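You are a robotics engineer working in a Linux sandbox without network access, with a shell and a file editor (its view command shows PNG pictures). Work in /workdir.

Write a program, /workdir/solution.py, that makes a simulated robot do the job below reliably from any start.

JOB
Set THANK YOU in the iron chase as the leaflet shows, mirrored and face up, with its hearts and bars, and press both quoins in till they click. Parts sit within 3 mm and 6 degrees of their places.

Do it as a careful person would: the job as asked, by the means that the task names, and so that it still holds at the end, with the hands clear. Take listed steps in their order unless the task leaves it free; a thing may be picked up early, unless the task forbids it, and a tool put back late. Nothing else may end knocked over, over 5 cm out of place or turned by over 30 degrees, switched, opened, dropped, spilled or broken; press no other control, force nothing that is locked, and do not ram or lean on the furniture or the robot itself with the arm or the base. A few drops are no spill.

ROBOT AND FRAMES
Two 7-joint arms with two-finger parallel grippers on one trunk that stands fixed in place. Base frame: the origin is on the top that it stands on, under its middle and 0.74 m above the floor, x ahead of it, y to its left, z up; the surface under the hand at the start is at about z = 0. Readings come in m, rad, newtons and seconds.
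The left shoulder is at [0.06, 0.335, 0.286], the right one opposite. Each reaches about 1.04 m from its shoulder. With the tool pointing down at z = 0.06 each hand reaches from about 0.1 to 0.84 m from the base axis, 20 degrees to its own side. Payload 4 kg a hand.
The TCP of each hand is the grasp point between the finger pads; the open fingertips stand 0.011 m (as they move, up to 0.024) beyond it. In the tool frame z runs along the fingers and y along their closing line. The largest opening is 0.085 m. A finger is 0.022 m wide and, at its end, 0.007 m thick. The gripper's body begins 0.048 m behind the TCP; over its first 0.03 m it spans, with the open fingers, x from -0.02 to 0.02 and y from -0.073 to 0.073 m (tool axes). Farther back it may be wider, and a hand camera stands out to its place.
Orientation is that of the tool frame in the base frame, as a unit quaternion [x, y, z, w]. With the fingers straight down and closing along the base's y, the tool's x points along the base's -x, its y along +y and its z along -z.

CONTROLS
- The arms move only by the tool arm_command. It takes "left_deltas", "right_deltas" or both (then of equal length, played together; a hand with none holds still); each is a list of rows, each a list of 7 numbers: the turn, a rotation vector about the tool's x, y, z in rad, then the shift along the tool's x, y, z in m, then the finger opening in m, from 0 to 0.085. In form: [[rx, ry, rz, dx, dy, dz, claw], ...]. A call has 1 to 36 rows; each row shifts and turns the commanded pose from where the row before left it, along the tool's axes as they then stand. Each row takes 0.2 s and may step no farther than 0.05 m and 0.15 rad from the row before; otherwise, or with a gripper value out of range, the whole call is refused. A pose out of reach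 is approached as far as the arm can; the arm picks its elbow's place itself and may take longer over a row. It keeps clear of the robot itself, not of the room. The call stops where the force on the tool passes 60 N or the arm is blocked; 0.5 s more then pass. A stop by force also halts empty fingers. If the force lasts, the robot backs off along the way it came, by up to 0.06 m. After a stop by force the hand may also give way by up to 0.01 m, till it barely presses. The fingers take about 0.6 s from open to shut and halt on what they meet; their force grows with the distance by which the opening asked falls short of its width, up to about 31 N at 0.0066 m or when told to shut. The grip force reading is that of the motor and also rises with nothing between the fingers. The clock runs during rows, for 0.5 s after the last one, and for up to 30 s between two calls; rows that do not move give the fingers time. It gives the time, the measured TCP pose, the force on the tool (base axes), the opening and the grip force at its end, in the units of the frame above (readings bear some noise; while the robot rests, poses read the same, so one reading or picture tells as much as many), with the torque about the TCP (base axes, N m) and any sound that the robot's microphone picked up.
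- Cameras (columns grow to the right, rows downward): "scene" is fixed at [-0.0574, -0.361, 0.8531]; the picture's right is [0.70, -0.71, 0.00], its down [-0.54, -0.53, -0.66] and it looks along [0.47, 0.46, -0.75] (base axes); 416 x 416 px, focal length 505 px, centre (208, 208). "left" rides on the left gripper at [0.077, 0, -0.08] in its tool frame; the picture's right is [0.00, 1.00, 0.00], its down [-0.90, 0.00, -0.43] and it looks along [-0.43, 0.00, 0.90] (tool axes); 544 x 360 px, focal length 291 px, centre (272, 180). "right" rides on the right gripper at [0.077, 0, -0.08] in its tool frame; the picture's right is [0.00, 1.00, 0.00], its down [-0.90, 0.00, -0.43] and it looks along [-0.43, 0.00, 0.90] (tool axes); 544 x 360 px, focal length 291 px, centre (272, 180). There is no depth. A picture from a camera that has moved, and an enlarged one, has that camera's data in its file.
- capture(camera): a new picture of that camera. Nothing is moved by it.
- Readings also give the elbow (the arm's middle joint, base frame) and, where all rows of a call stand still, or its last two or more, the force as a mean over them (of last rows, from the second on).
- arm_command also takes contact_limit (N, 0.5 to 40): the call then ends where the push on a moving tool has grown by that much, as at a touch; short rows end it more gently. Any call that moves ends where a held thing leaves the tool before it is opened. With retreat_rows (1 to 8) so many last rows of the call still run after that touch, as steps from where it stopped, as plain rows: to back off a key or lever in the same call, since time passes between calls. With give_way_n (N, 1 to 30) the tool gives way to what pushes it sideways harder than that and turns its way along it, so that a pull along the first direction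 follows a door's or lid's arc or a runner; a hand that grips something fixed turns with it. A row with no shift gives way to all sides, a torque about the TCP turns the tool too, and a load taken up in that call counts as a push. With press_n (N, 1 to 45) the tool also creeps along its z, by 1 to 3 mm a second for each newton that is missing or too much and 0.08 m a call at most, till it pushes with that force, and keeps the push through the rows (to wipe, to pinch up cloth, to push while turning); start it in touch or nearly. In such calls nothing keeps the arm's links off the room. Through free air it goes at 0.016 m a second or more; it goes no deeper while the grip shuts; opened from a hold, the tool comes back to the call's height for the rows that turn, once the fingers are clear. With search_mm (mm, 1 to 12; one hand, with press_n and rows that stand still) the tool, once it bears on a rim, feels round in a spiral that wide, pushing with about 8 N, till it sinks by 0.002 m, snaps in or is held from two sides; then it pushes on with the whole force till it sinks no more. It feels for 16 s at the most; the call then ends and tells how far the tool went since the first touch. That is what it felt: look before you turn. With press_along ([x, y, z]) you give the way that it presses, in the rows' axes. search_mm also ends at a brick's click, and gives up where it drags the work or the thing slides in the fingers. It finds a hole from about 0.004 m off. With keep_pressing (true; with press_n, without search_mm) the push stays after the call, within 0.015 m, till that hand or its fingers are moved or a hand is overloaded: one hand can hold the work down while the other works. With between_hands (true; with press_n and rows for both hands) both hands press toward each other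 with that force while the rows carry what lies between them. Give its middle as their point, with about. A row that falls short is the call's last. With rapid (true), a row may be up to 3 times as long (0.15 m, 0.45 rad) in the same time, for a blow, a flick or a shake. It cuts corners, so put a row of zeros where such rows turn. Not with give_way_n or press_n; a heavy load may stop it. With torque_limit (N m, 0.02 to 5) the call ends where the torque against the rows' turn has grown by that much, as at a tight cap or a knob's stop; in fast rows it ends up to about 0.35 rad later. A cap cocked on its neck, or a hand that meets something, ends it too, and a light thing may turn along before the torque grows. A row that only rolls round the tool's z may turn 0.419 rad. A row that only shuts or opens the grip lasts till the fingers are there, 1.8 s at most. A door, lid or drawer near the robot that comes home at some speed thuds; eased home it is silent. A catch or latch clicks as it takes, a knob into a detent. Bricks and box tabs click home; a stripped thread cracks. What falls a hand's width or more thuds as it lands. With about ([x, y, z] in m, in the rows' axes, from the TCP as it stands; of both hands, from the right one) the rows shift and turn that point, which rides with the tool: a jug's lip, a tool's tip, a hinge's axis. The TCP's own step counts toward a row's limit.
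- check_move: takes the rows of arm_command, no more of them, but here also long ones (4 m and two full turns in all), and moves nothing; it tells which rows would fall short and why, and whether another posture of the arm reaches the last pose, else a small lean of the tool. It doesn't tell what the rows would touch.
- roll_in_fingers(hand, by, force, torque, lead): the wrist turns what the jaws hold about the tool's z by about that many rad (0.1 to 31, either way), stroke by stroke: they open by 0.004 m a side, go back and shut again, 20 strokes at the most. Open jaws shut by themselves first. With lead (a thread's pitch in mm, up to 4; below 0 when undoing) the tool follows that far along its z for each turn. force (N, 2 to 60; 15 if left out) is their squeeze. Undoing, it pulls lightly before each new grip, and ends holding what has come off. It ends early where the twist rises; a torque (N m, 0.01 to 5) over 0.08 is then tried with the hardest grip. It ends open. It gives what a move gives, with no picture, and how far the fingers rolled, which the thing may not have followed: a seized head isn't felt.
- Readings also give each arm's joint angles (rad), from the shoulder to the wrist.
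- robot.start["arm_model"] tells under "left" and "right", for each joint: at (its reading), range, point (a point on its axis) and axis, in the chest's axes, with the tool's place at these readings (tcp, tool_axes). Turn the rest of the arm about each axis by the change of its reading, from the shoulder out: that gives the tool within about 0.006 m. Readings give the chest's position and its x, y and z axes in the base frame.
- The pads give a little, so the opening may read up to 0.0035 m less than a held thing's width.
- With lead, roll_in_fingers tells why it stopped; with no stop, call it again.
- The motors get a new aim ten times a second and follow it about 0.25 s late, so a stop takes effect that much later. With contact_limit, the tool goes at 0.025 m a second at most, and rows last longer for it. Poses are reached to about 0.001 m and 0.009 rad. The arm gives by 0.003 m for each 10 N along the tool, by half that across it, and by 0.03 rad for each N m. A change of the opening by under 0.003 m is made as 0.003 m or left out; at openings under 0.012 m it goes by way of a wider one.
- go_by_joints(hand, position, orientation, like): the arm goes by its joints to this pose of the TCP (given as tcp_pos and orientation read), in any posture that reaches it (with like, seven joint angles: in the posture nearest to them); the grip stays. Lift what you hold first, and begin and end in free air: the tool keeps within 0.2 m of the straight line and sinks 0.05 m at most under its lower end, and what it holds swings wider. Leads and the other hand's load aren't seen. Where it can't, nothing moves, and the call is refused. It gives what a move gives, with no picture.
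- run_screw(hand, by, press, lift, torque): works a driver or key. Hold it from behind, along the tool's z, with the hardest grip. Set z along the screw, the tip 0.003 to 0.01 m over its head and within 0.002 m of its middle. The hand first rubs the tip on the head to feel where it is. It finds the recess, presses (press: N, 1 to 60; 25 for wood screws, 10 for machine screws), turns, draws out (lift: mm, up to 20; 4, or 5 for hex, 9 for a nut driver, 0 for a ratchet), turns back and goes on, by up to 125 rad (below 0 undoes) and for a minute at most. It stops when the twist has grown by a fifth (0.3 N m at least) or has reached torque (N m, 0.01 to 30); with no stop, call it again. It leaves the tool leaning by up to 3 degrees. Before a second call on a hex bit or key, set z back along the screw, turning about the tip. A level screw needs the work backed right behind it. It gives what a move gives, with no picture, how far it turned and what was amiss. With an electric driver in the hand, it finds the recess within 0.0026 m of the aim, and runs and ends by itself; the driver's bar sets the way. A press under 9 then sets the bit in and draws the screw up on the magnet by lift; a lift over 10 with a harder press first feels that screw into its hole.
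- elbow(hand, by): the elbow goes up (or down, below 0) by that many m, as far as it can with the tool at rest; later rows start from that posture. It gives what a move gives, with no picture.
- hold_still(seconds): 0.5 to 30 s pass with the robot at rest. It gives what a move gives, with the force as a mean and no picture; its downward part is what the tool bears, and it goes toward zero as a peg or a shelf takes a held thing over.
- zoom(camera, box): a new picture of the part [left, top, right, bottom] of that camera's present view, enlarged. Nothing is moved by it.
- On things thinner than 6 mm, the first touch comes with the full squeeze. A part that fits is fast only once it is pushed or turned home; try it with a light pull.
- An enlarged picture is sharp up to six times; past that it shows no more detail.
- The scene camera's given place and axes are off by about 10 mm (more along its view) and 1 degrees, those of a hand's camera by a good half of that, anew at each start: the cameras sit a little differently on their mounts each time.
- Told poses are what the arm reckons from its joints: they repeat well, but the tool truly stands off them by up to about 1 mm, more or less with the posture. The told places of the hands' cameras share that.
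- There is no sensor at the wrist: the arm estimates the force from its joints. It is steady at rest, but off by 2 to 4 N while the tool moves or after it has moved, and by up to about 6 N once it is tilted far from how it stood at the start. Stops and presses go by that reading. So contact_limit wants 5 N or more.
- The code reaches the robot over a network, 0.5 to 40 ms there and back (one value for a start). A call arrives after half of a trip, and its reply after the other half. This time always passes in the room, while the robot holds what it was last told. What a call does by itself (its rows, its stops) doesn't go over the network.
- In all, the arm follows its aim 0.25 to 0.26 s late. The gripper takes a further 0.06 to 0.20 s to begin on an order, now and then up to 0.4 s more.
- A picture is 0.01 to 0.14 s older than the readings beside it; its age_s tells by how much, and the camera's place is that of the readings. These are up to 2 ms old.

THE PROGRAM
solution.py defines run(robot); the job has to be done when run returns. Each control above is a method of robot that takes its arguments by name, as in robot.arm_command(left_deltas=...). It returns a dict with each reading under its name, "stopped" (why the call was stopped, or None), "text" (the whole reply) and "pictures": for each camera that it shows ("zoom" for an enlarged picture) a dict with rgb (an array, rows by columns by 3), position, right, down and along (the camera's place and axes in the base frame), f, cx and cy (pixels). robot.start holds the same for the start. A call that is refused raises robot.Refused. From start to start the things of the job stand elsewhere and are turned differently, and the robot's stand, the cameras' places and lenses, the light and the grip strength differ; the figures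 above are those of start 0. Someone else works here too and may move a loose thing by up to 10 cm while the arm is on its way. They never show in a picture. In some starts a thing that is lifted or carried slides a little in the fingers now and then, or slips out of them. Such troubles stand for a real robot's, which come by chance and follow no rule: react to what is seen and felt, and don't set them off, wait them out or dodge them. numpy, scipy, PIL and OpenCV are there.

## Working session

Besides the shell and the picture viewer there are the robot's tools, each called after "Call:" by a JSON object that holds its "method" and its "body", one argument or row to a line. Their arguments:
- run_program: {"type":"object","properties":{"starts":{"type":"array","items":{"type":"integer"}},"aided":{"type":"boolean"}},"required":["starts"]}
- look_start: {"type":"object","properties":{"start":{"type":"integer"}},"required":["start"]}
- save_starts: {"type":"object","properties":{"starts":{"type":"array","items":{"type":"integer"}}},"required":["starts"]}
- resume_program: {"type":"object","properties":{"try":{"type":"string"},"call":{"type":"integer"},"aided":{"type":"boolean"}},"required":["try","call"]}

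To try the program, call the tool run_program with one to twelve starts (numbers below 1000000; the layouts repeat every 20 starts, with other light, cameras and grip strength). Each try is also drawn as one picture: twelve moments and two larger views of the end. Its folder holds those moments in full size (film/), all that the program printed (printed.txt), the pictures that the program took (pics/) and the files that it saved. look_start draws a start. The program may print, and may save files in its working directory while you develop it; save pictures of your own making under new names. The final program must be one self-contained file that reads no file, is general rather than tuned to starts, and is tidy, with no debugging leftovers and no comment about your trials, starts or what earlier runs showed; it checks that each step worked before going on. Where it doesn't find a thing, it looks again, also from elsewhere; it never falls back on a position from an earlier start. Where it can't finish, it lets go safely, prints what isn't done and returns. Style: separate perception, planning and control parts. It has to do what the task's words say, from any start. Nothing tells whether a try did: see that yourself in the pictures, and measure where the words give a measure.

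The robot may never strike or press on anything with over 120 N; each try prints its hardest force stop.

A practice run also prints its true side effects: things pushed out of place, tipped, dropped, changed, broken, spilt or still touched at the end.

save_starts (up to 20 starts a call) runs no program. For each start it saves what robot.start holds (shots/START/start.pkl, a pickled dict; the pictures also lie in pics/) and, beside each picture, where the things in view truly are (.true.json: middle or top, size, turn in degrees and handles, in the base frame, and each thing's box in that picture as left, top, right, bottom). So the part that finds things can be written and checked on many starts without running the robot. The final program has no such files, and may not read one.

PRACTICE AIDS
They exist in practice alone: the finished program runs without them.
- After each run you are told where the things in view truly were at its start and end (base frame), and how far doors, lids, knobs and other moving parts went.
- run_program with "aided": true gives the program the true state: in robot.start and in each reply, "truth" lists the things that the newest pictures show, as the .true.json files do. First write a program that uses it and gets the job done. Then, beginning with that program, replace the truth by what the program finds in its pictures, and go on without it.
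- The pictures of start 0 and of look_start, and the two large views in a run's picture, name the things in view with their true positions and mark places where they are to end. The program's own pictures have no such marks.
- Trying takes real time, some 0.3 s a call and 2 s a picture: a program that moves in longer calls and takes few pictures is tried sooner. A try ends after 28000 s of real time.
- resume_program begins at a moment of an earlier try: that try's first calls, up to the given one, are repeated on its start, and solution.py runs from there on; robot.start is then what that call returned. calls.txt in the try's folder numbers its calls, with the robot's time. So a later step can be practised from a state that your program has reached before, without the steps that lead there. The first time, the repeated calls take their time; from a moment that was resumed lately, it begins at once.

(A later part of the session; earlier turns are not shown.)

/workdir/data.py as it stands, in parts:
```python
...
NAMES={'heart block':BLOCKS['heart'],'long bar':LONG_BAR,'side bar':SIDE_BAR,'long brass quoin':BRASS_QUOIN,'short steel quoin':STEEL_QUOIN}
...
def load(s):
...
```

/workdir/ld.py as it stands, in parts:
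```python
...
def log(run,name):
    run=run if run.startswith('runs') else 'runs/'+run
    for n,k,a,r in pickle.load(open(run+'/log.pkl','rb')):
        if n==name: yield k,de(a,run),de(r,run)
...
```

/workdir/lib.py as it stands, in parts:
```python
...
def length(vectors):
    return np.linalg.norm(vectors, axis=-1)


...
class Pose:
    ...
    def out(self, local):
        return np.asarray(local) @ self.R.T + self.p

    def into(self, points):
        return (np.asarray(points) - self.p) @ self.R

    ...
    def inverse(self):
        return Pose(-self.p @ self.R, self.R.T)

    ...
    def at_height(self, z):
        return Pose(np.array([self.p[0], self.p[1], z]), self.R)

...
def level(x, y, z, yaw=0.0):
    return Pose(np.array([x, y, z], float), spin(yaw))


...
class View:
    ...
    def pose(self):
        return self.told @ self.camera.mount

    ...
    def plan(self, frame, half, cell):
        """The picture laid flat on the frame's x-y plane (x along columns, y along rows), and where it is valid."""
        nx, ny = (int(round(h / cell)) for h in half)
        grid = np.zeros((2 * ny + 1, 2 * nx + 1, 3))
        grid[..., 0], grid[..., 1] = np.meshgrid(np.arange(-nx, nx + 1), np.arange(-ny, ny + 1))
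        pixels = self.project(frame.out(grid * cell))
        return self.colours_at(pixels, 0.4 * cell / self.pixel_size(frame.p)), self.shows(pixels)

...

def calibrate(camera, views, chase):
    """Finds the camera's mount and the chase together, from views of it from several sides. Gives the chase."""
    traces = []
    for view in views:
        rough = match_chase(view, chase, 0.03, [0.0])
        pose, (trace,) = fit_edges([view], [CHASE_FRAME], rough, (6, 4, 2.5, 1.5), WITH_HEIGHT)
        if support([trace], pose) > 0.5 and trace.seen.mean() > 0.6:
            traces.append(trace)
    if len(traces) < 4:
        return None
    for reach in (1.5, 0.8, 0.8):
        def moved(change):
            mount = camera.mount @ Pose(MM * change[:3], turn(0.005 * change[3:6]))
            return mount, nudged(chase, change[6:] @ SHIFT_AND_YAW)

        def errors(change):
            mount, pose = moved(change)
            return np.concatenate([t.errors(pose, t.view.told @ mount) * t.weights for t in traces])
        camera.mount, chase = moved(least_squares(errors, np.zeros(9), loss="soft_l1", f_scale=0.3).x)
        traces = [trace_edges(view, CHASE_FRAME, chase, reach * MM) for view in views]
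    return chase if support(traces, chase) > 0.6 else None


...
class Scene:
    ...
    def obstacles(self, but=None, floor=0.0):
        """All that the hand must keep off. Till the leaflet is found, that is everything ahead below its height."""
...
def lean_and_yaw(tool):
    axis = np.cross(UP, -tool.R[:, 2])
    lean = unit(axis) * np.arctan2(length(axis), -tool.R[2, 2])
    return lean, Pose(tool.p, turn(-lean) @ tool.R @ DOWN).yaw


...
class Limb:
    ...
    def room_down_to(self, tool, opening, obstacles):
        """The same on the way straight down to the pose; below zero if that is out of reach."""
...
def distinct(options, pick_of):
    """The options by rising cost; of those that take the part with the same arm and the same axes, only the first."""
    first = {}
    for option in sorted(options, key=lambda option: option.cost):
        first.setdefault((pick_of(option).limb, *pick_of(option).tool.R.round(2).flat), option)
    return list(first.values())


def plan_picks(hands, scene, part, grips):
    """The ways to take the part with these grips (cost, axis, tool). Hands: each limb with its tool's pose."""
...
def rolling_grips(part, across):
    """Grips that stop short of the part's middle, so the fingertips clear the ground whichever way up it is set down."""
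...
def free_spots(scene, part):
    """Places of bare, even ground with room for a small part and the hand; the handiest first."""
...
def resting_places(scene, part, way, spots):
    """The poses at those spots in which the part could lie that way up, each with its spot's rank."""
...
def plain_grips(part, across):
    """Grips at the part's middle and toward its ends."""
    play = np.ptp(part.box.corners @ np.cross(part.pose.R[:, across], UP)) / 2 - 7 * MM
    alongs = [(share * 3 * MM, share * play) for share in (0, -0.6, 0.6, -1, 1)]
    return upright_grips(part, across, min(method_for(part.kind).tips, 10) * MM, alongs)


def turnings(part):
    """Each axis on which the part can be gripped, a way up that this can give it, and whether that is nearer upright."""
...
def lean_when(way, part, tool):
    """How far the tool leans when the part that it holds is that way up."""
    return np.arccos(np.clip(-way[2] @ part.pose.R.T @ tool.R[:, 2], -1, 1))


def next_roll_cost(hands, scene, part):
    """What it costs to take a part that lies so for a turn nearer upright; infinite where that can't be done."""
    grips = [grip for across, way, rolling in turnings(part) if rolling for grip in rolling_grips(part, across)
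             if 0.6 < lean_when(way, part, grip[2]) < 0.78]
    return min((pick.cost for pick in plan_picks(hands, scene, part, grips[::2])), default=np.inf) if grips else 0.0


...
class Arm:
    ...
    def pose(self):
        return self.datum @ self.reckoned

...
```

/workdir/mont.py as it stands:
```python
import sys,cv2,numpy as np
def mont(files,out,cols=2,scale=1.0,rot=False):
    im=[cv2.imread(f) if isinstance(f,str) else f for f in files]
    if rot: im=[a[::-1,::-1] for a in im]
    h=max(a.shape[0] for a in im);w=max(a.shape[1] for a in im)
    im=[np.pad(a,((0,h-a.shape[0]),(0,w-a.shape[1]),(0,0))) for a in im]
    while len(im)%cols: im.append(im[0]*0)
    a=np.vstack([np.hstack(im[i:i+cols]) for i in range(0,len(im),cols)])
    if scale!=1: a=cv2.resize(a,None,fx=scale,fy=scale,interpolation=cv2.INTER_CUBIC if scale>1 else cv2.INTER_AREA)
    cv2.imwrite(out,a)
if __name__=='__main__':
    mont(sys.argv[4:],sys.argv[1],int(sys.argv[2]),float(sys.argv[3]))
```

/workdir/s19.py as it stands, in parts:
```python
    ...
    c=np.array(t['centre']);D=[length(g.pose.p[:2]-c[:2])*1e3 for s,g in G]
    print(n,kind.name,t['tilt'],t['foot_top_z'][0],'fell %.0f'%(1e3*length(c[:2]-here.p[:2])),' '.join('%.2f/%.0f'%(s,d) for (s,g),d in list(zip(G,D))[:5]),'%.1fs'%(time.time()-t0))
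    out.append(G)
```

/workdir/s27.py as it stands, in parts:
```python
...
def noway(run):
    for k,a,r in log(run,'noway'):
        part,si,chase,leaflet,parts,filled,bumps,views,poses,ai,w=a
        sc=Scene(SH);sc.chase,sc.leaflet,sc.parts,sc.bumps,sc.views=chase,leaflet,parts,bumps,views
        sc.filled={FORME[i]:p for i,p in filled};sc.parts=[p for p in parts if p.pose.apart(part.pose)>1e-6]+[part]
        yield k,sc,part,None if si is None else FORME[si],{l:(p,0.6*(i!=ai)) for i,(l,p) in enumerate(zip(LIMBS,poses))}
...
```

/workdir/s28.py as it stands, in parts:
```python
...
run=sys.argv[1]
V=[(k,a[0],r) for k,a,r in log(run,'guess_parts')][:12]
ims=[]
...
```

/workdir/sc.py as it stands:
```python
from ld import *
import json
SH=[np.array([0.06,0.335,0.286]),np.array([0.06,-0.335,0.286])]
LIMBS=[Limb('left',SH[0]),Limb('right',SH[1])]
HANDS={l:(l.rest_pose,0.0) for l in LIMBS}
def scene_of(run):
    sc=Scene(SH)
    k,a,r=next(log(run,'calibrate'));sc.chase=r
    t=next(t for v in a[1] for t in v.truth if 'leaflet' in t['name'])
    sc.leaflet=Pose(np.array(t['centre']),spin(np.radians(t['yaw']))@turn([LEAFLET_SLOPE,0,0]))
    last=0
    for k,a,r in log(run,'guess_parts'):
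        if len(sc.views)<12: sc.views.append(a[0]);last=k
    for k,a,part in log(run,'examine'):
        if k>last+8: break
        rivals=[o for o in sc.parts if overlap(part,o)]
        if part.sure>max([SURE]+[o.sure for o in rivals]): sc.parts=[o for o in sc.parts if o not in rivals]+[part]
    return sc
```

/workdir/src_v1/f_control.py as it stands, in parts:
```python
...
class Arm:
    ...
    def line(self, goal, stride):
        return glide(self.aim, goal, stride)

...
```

View /workdir/v/m.png

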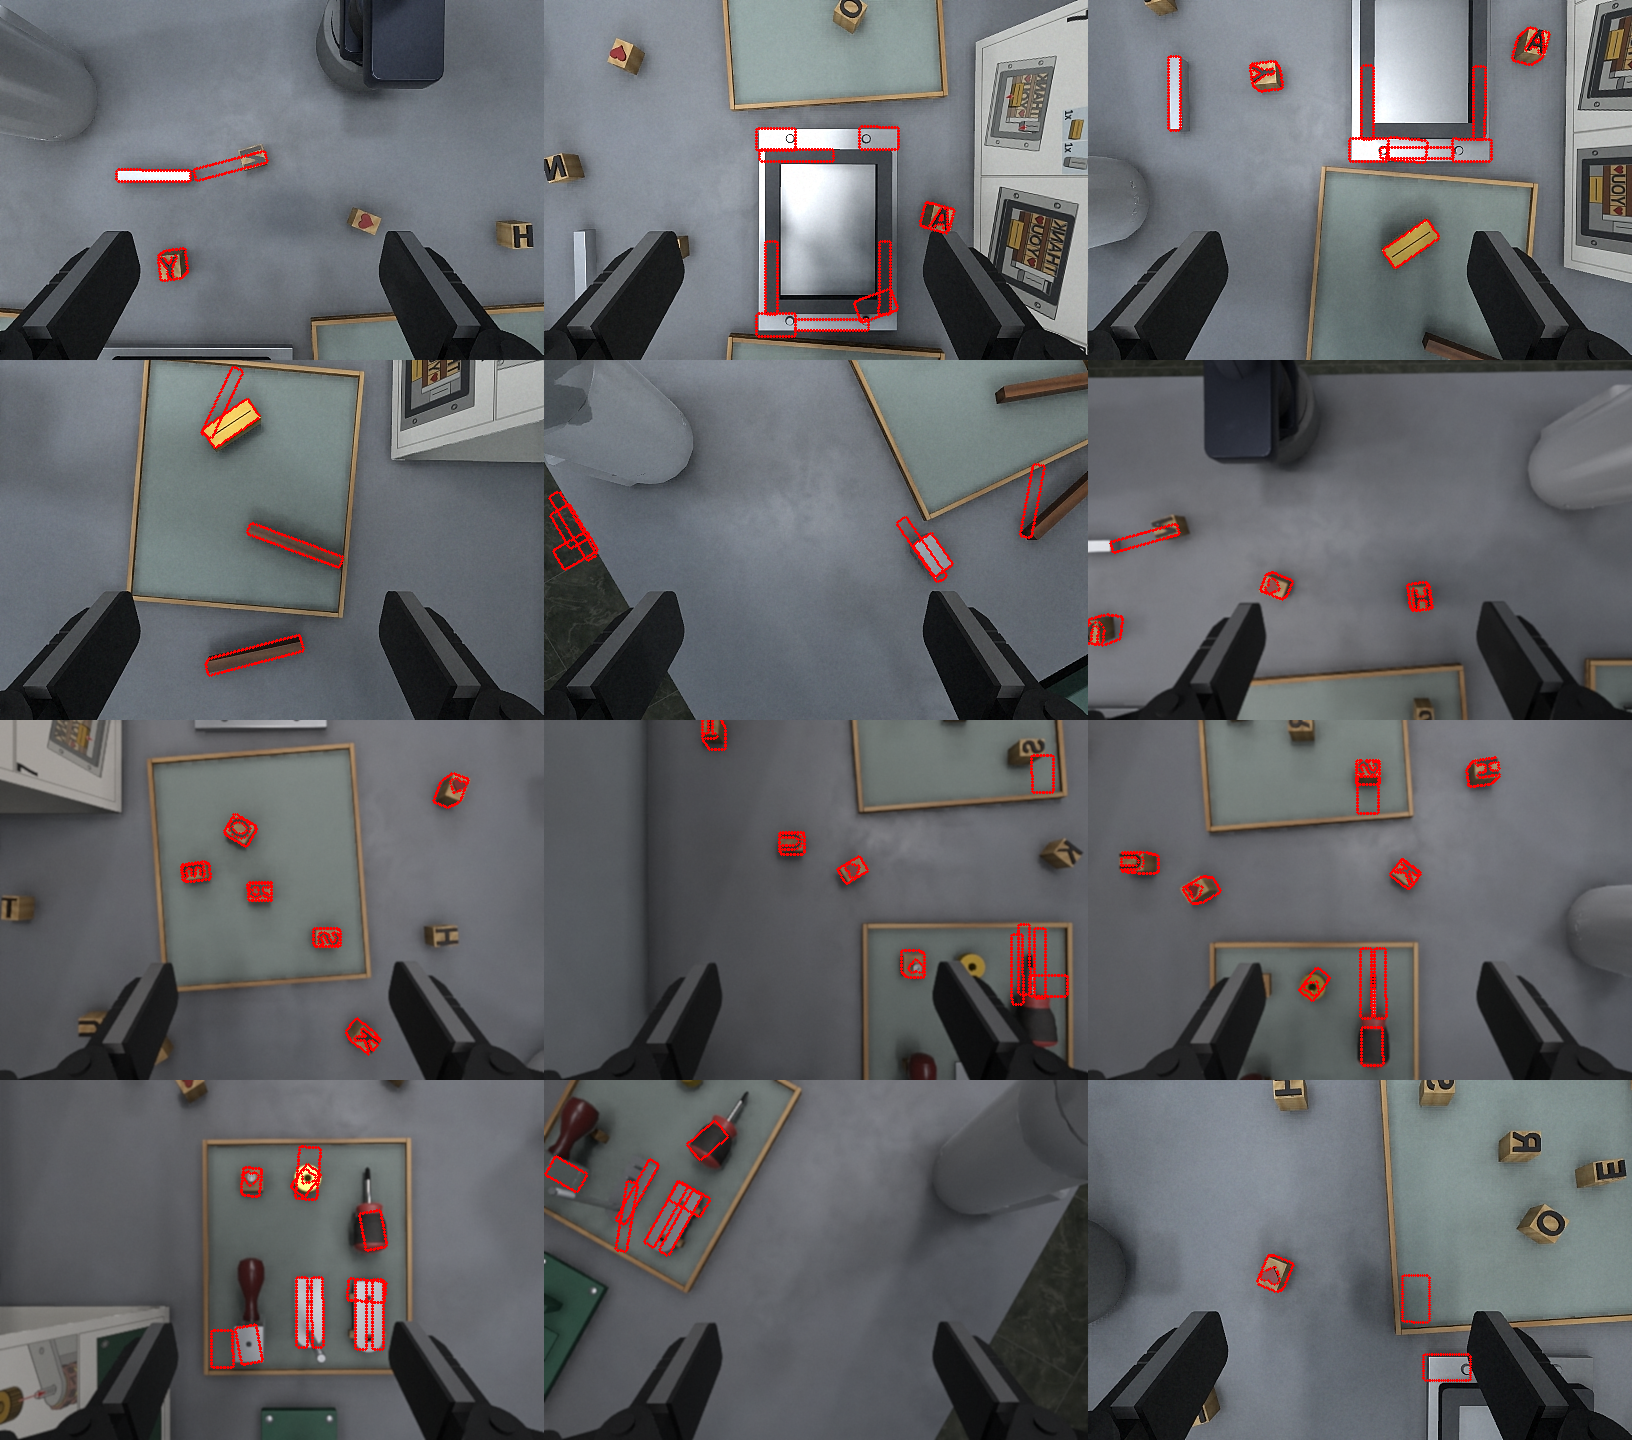

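```bash
cd /workdir; python3 - <<'EOF'
from data import *
ims=[]
for n in range(20):
    im=cv2.imread(sorted(glob.glob(f'shots/{n}/pics/*scene.png'))[0]);im=cv2.resize(im,(380,380));cv2.putText(im,str(n),(5,25),0,0.9,(0,0,255),2);ims.append(im)
mont(ims,'v/m.png',5)
EOF
```

```text
(no output)
```

View /workdir/v/m.png

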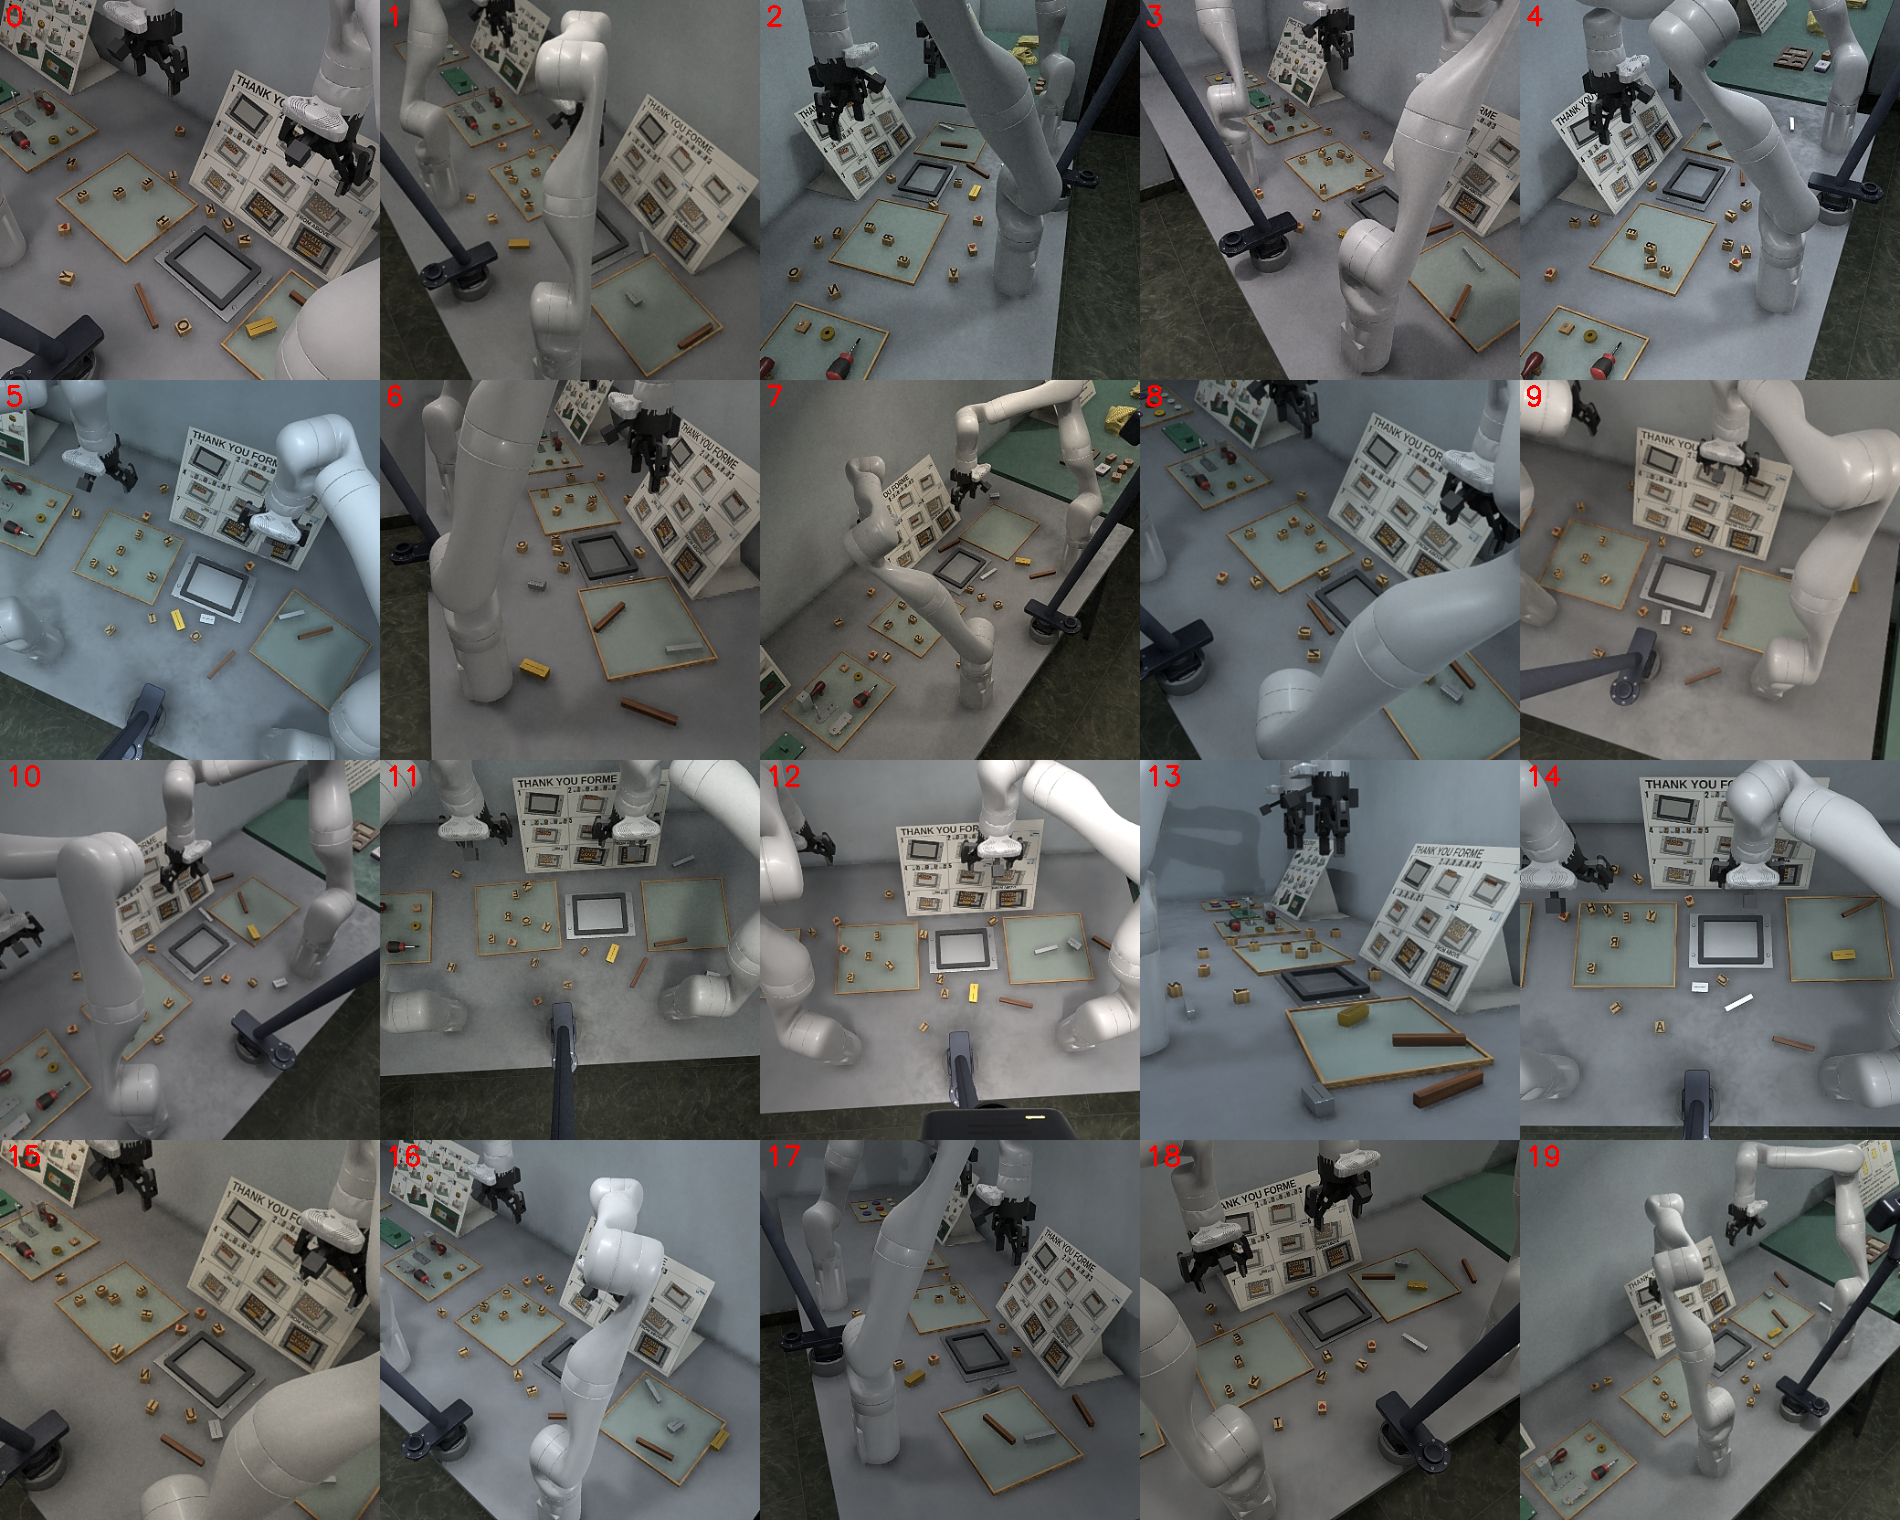

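```bash
cd /workdir; export OMP_NUM_THREADS=1; cat > s29.py <<'EOF'
from ld import *
import sys
ims=[]
for run in sys.argv[1:]:
    chase=next(log(run,'calibrate'))[2]
    V=[a[0] for k,a,r in log(run,'guess_parts')]
    fr=chase.at_height(0)@level(0,0.05,0);best=np.full((2*125+1,2*260+1),9.);out=np.zeros((*best.shape,3))
    g=np.dstack([*np.meshgrid(np.arange(-260,261)*.004,np.arange(-125,126)*.004),np.zeros(best.shape)]);P=fr.out(g)
    for v in V:
        c,ok=v.plan(fr,(1.04,.5),.004);d=length(P-v.pose.p);m=ok&(d<best)&(v.pose.into(P)[...,2]>0.05);best[m]=d[m];out[m]=c[m]
    im=cv2.resize(np.clip(out[::-1,:,::-1]*1.3,0,255).astype(np.uint8),None,fx=3,fy=3)
    for y in np.arange(-.4,.55,.1): r=int((125-(y-.05)/.004)*3);cv2.line(im,(0,r),(2000,r),(0,0,255),1);cv2.putText(im,'%.1f'%y,(0,r),0,.5,(0,255,255))
    for x in np.arange(-1,1.01,.1): c=int((260+x/.004)*3);cv2.line(im,(c,0),(c,2000),(0,0,255),1);cv2.putText(im,'%.1f'%x,(c,12),0,.5,(0,255,255))
    ims.append(im)
    T={t['name']:t for v in V for t in v.truth if t['name'] not in NAMES}
    for n,t in T.items():
        if t['foot_top_z'][1]>0.035: print(run,n,(chase.into(t['centre'])*1e3).round(),t.get('size'),t['yaw'],t['foot_top_z'])
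cv2.imwrite('v/m.png',np.vstack(ims))
EOF
python3 s29.py 028_start13 028_start12
```

```text
028_start13 handle block [-703.   49.   28.] [0.095, 0.028, 0.062] -90.0 [0.005, 0.067]
028_start13 type forme leaflet [ 11. 252. 125.] [0.42, 0.193, 0.265] -90.0 [0.0, 0.265]
028_start13 axle plate [-716.  -13.   40.] [0.076, 0.03, 0.085] -90.0 [0.005, 0.09]
028_start13 stubby screwdriver [-604.  -76.   14.] [0.095, 0.036, 0.033] -90.0 [0.005, 0.038]
028_start12 type forme leaflet [ 36. 228. 125.] [0.42, 0.193, 0.265] -90.0 [0.0, 0.265]
028_start12 stubby screwdriver [-605.  -73.   14.] [0.095, 0.036, 0.033] -90.0 [0.005, 0.038]
```

View /workdir/v/m.png

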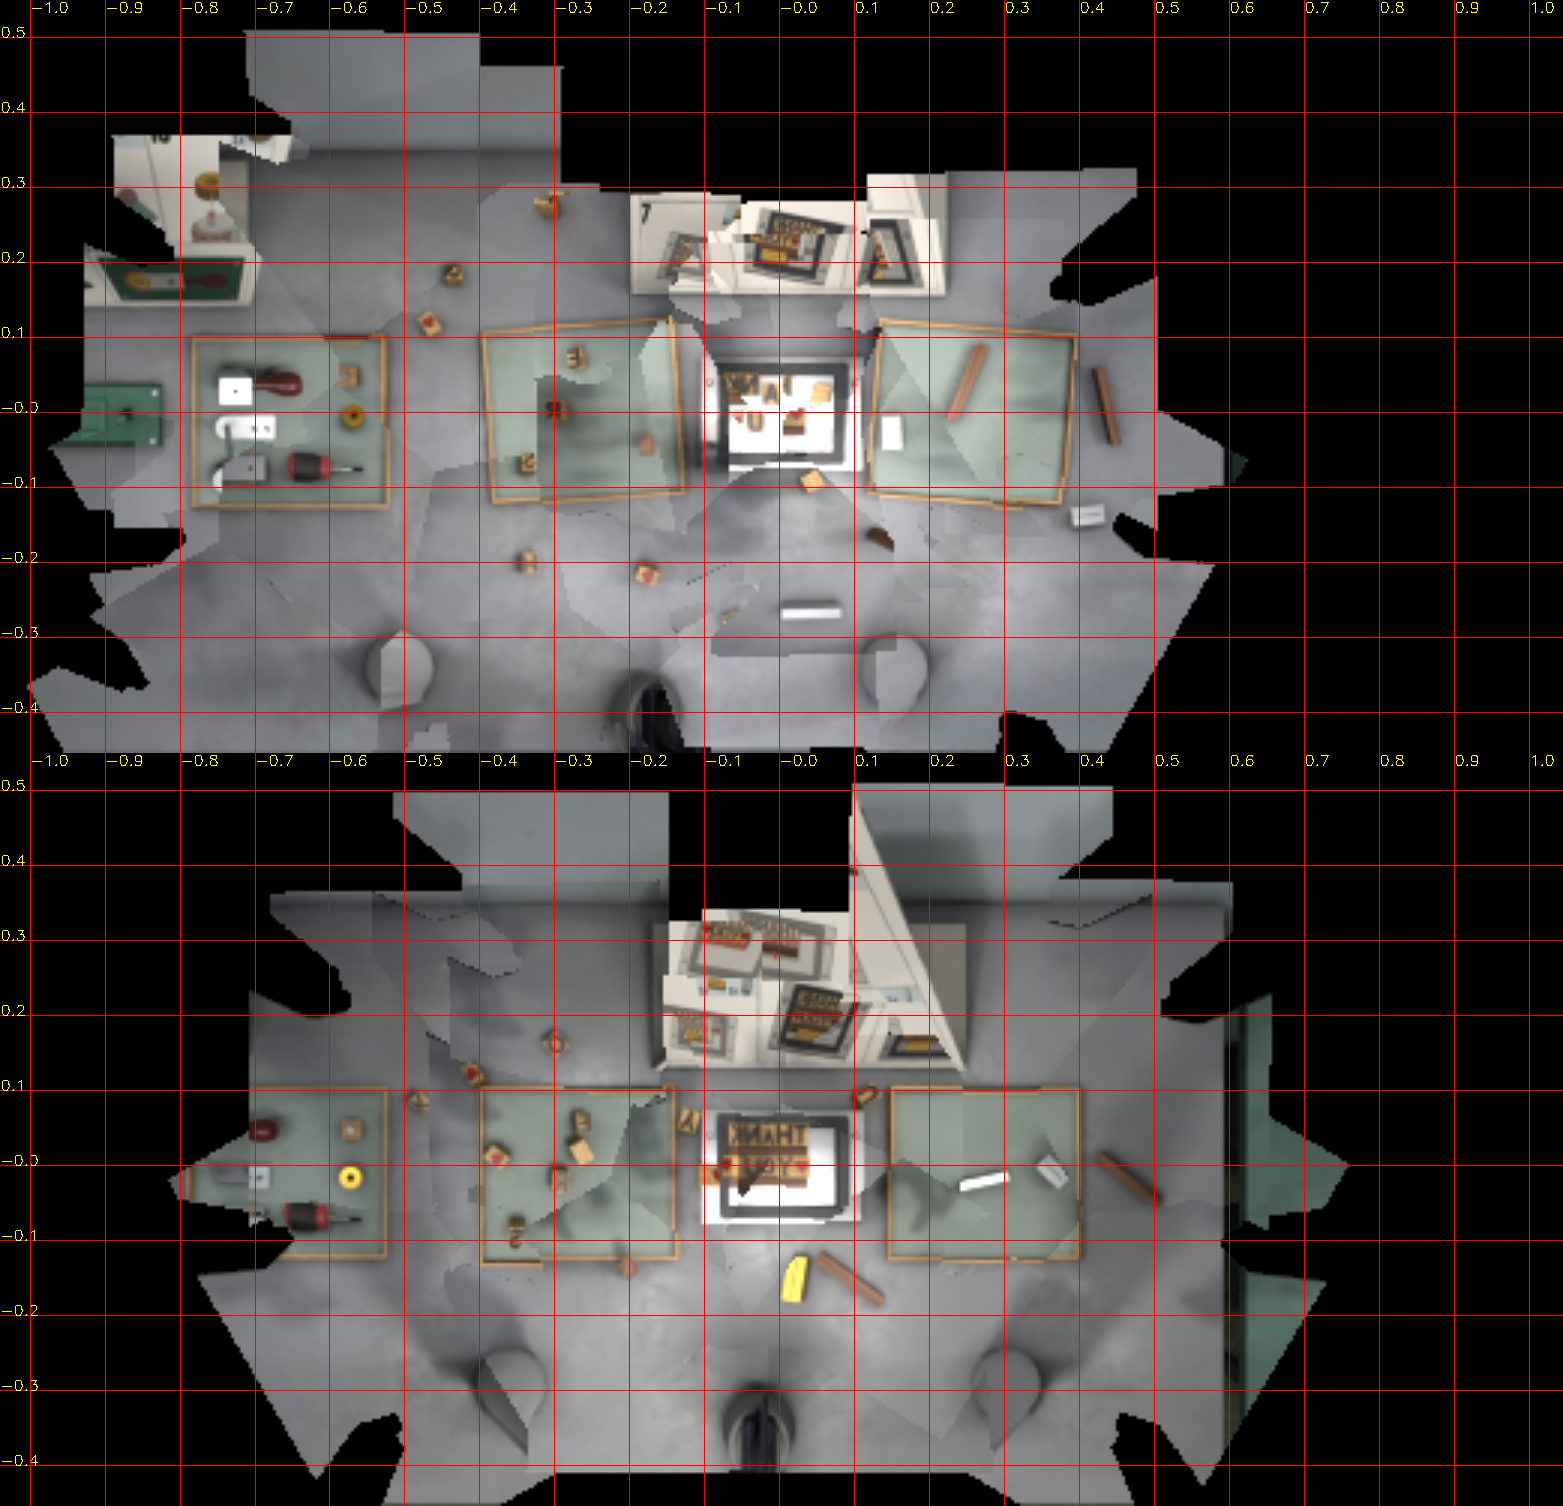

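```bash
cd /workdir; export OMP_NUM_THREADS=1; cat > s30.py <<'EOF'
from data import *
im=np.full((900,1400,3),255,np.uint8)
def px(p): return (int(700+p[0]*1000),int(420-p[1]*1000))
for x in np.arange(-.7,.71,.1): cv2.line(im,px((x,-1)),px((x,1)),(220,220,220));cv2.putText(im,'%.1f'%x,px((x,.39)),0,.5,(0,0,0))
for y in np.arange(-.4,.41,.1): cv2.line(im,px((-1,y)),px((1,y)),(220,220,220));cv2.putText(im,'%.1f'%y,px((-.69,y)),0,.5,(0,0,0))
out={}
for s in range(20):
    try: d=load(s)
    except Exception as e: print(s,e);continue
    ch=d['chase']['left'];out[s]=(ch.p,ch.yaw,d['truth'])
    n=0
    for t in d['truth']:
        if t['name'] in NAMES: n+=1;cv2.circle(im,px(ch.into(t['centre'])),5,(0,0,255) if NAMES[t['name']].face else (255,0,0),-1)
    for b in ((0,0,0),(.06,.335,0),(.06,-.335,0)): cv2.circle(im,px(ch.into(b)),50,(0,160,0),1)
    print(s,(ch.p[:2]*1e3).round(),round(np.degrees(ch.yaw),1),n,[((ch.into(t['centre'])[:2]*1e3).round().tolist(),t['yaw']) for t in d['truth'] if t['name'] in('type forme leaflet','axle nut')])
pickle.dump(out,open('v/layouts.pkl','wb'))
cv2.imwrite('v/m.png',im)
EOF
python3 s30.py
```

```text
0 [348. -31.] -90.0 18 [([-572.0, -10.0], -90.0), ([-1.0, 238.0], -89.0)]
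1 [349. -30.] -90.1 17 [([-571.0, -12.0], -90.0), ([34.0, 241.0], -90.0)]
2 [397.  19.] -90.0 18 [([45.0, 247.0], -92.0), ([-572.0, -8.0], -90.0)]
3 [346. -30.] -90.0 17 [([-571.0, -8.0], -90.0), ([8.0, 246.0], -90.0)]
4 [397.  20.] -90.1 18 [([-2.0, 235.0], -91.0), ([-571.0, -9.0], -90.0)]
5 [397. -31.] -89.3 17 [([2.0, 242.0], -90.0)]
6 [397. -29.] -90.0 17 [([1.0, 242.0], -90.0)]
7 [400. -79.] -89.8 17 [([-570.0, -10.0], -90.0), ([28.0, 248.0], -89.0)]
8 [397. -80.] -89.9 17 [([-571.0, -9.0], -90.0), ([-91.0, 244.0], -87.0)]
9 [247. -31.] -89.9 17 [([-1.0, 242.0], -90.0), ([-572.0, -8.0], -90.0)]
10 list index out of range
11 list index out of range
12 list index out of range
13 list index out of range
14 list index out of range
15 list index out of range
16 list index out of range
17 list index out of range
18 list index out of range
19 list index out of range
```

View /workdir/v/m.png

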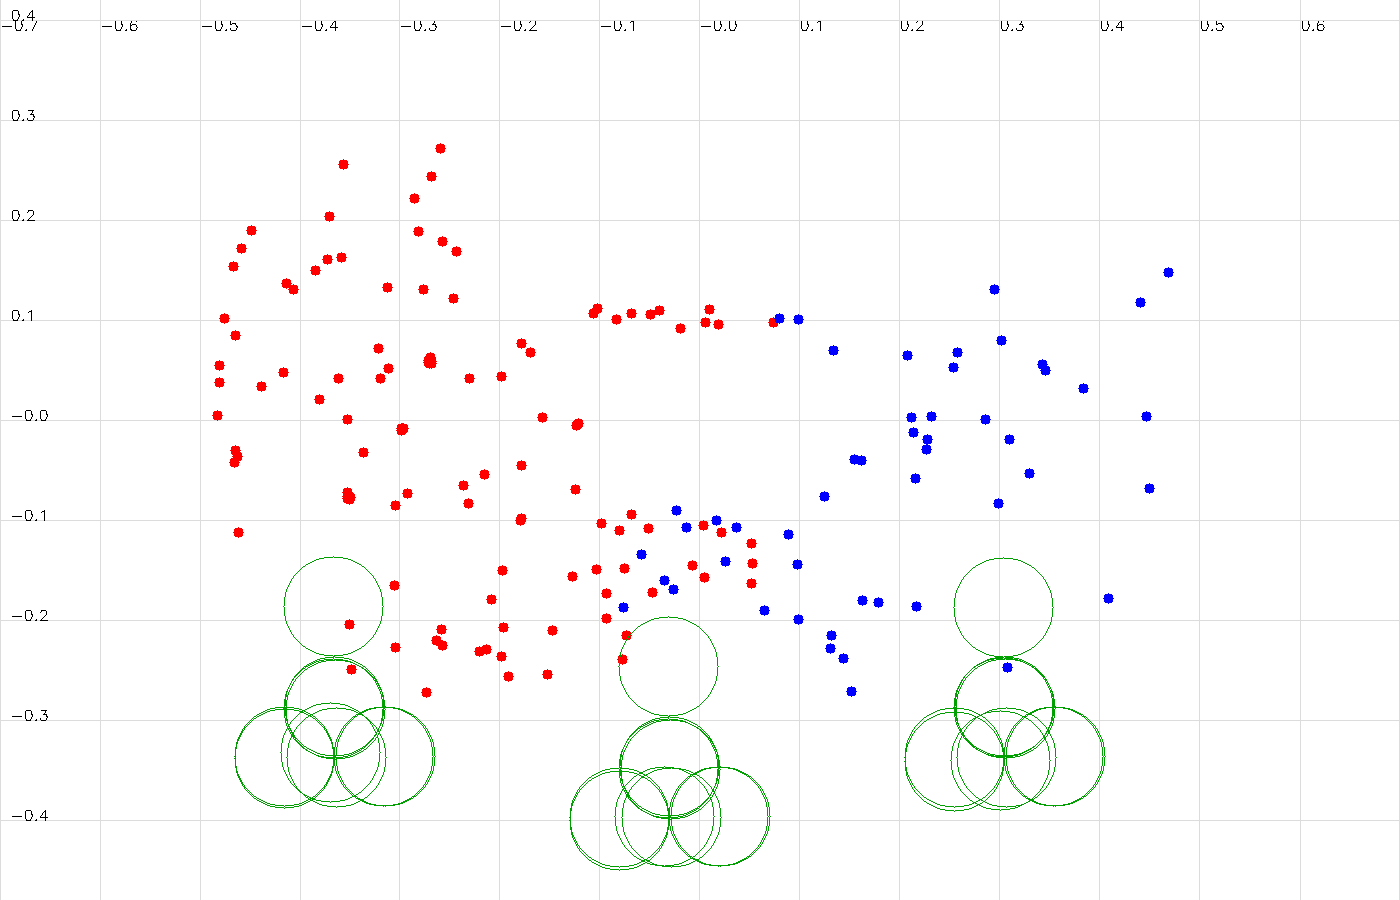

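```bash
cd /workdir; export OMP_NUM_THREADS=1; cat > s31.py <<'EOF'
from s27 import *
for k,sc,part,slot,H in islice(noway(sys.argv[1]),1):
    spots=list(islice(free_spots(sc,part),8));print([s.p[:2].round(2).tolist() for s in spots])
    for across,way,rolling in turnings(part):
        if rolling: continue
        G=list(resting_places(sc,part,way,spots));print(len(G),[(r,round(float(next_roll_cost(H,sc,g)),1)) for r,g in G])
        P=distinct(plan_picks(H,sc,part,list(plain_grips(part,across))),lambda p:p)
        print([(p.limb.side[0],round(np.degrees(length(lean_and_yaw(p.tool)[0]))),round(float(p.cost),1)) for p in P])
        for r,g in G[:30]:
            if next_roll_cost(H,sc,g)<9: print(g.pose.p,[round(p.limb.room_down_to(g.pose@part.pose.inverse()@p.tool,0.019,sc.obstacles(part))*1e3,1) for p in P[:8]])
EOF
python3 s31.py 028_start11
```

```text
[[0.36, -0.33], [0.12, -0.15], [0.18, -0.24], [0.12, -0.21], [0.15, -0.09], [0.36, -0.39], [0.3, -0.33], [0.39, 0.06]]
19 [(0, inf), (0, inf), (1, inf), (1, inf), (1, inf), (1, inf), (1, inf), (3, inf), (3, inf), (4, inf), (4, inf), (5, inf), (5, inf), (5, inf), (5, inf), (5, inf), (5, inf), (5, inf), (5, inf)]
[('l', 0, 1.8), ('l', 10, 2.4), ('l', 0, 2.4), ('l', 10, 2.6), ('l', 10, 2.8), ('l', 20, 2.9), ('l', 20, 3.2), ('r', 20, 3.3), ('l', 20, 3.3), ('l', 10, 3.4), ('r', 30, 4.2)]
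```

```bash
cd /workdir; export OMP_NUM_THREADS=1; cat > s31.py <<'EOF'
from s27 import *
for k,sc,part,slot,H in islice(noway(sys.argv[1]),1):
    spots=list(islice(free_spots(sc,part),8))
    across,way,rolling=next(t for t in turnings(part) if not t[2])
    for r,g in list(resting_places(sc,part,way,spots))[:12]:
        print(g.pose.p,[(int(np.degrees(lean_when(w,g,gr[2])).round()),[round(l.room_down_to(gr[2],0.03,sc.obstacles(g))*1e3,1) for l in LIMBS]) for a,w,ro in turnings(g) if ro for gr in list(rolling_grips(g,a))[::2] if 0.6<lean_when(w,g,gr[2])<0.9])
EOF
python3 s31.py 028_start11
```

```text
[ 0.36 -0.33  0.01] [(50, [3.1, -1000.0]), (40, [-32.2, -1000.0]), (50, [3.1, -1000.0]), (40, [-32.2, -1000.0]), (50, [-1000.0, -11.1]), (40, [-1000.0, -44.3]), (50, [-1000.0, -1000.0]), (40, [-1000.0, -1000.0])]
[ 0.36 -0.33  0.01] [(50, [-1000.0, -1000.0]), (40, [-1000.0, -1000.0]), (50, [-1000.0, -11.1]), (40, [-1000.0, -44.3]), (50, [3.1, -1000.0]), (40, [-32.2, -1000.0]), (50, [3.1, -1000.0]), (40, [-32.2, -1000.0])]
[ 0.12 -0.15  0.01] [(50, [-9.5, -1000.0]), (40, [-31.9, -1000.0]), (50, [-11.4, -1000.0]), (40, [-31.9, -1000.0]), (50, [-1000.0, -2.6]), (40, [-1000.0, -12.3]), (50, [-1000.0, -1000.0]), (40, [-1000.0, -1000.0])]
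[ 0.12 -0.15  0.01] [(50, [-1000.0, -1000.0]), (40, [-1000.0, -1000.0]), (50, [-40.3, -1000.0]), (40, [-1000.0, -1000.0]), (50, [-1000.0, -9.7]), (40, [-1000.0, -9.8]), (50, [-1000.0, -1000.0]), (40, [-1000.0, -1000.0])]
[ 0.12 -0.15  0.01] [(50, [3.1, -1000.0]), (40, [-1000.0, -1000.0]), (50, [3.1, -1000.0]), (40, [-1000.0, -1000.0]), (50, [-1000.0, -71.8]), (40, [-1000.0, -88.7]), (50, [-1000.0, -1000.0]), (40, [-1000.0, -1000.0])]
[ 0.12 -0.15  0.01] [(50, [-1000.0, -1000.0]), (40, [-1000.0, -1000.0]), (50, [-1000.0, -2.6]), (40, [-1000.0, -12.3]), (50, [-11.4, -1000.0]), (40, [-31.9, -1000.0]), (50, [-9.5, -1000.0]), (40, [-31.9, -1000.0])]
[ 0.12 -0.15  0.01] [(50, [-1000.0, -1000.0]), (40, [-1000.0, -1000.0]), (50, [-1000.0, -9.7]), (40, [-1000.0, -9.8]), (50, [-40.3, -1000.0]), (40, [-1000.0, -1000.0]), (50, [-1000.0, -1000.0]), (40, [-1000.0, -1000.0])]
[ 0.12 -0.21  0.01] [(50, [-1000.0, -1000.0]), (40, [-1000.0, -1000.0]), (50, [-1000.0, -1000.0]), (40, [-1000.0, -1000.0]), (50, [-1000.0, -9.7]), (40, [-1000.0, -9.7]), (50, [-1000.0, -1000.0]), (40, [-1000.0, -1000.0])]
[ 0.12 -0.21  0.01] [(50, [-1000.0, -1000.0]), (40, [-1000.0, -1000.0]), (50, [-1000.0, -9.7]), (40, [-1000.0, -9.7]), (50, [-1000.0, -1000.0]), (40, [-1000.0, -1000.0]), (50, [-1000.0, -1000.0]), (40, [-1000.0, -1000.0])]
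[ 0.15 -0.09  0.01] [(50, [3.1, -1000.0]), (40, [-12.4, -1000.0]), (50, [3.1, -1000.0]), (40, [-12.4, -1000.0]), (50, [-1000.0, 3.1]), (40, [-1000.0, -1.5]), (50, [-1000.0, -1000.0]), (40, [-1000.0, -1000.0])]
[ 0.15 -0.09  0.01] [(50, [-1000.0, -1000.0]), (40, [-1000.0, -1000.0]), (50, [-1000.0, 3.1]), (40, [-1000.0, -1.5]), (50, [3.1, -1000.0]), (40, [-12.4, -1000.0]), (50, [3.1, -1000.0]), (40, [-12.4, -1000.0])]
[ 0.36 -0.39  0.01] [(50, [-1000.0, -1000.0]), (40, [-1000.0, -1000.0]), (50, [-1000.0, -1000.0]), (40, [-1000.0, -1000.0]), (50, [-1000.0, 3.1]), (40, [-1000.0, -18.8]), (50, [-1000.0, -1000.0]), (40, [-1000.0, -1000.0])]
```

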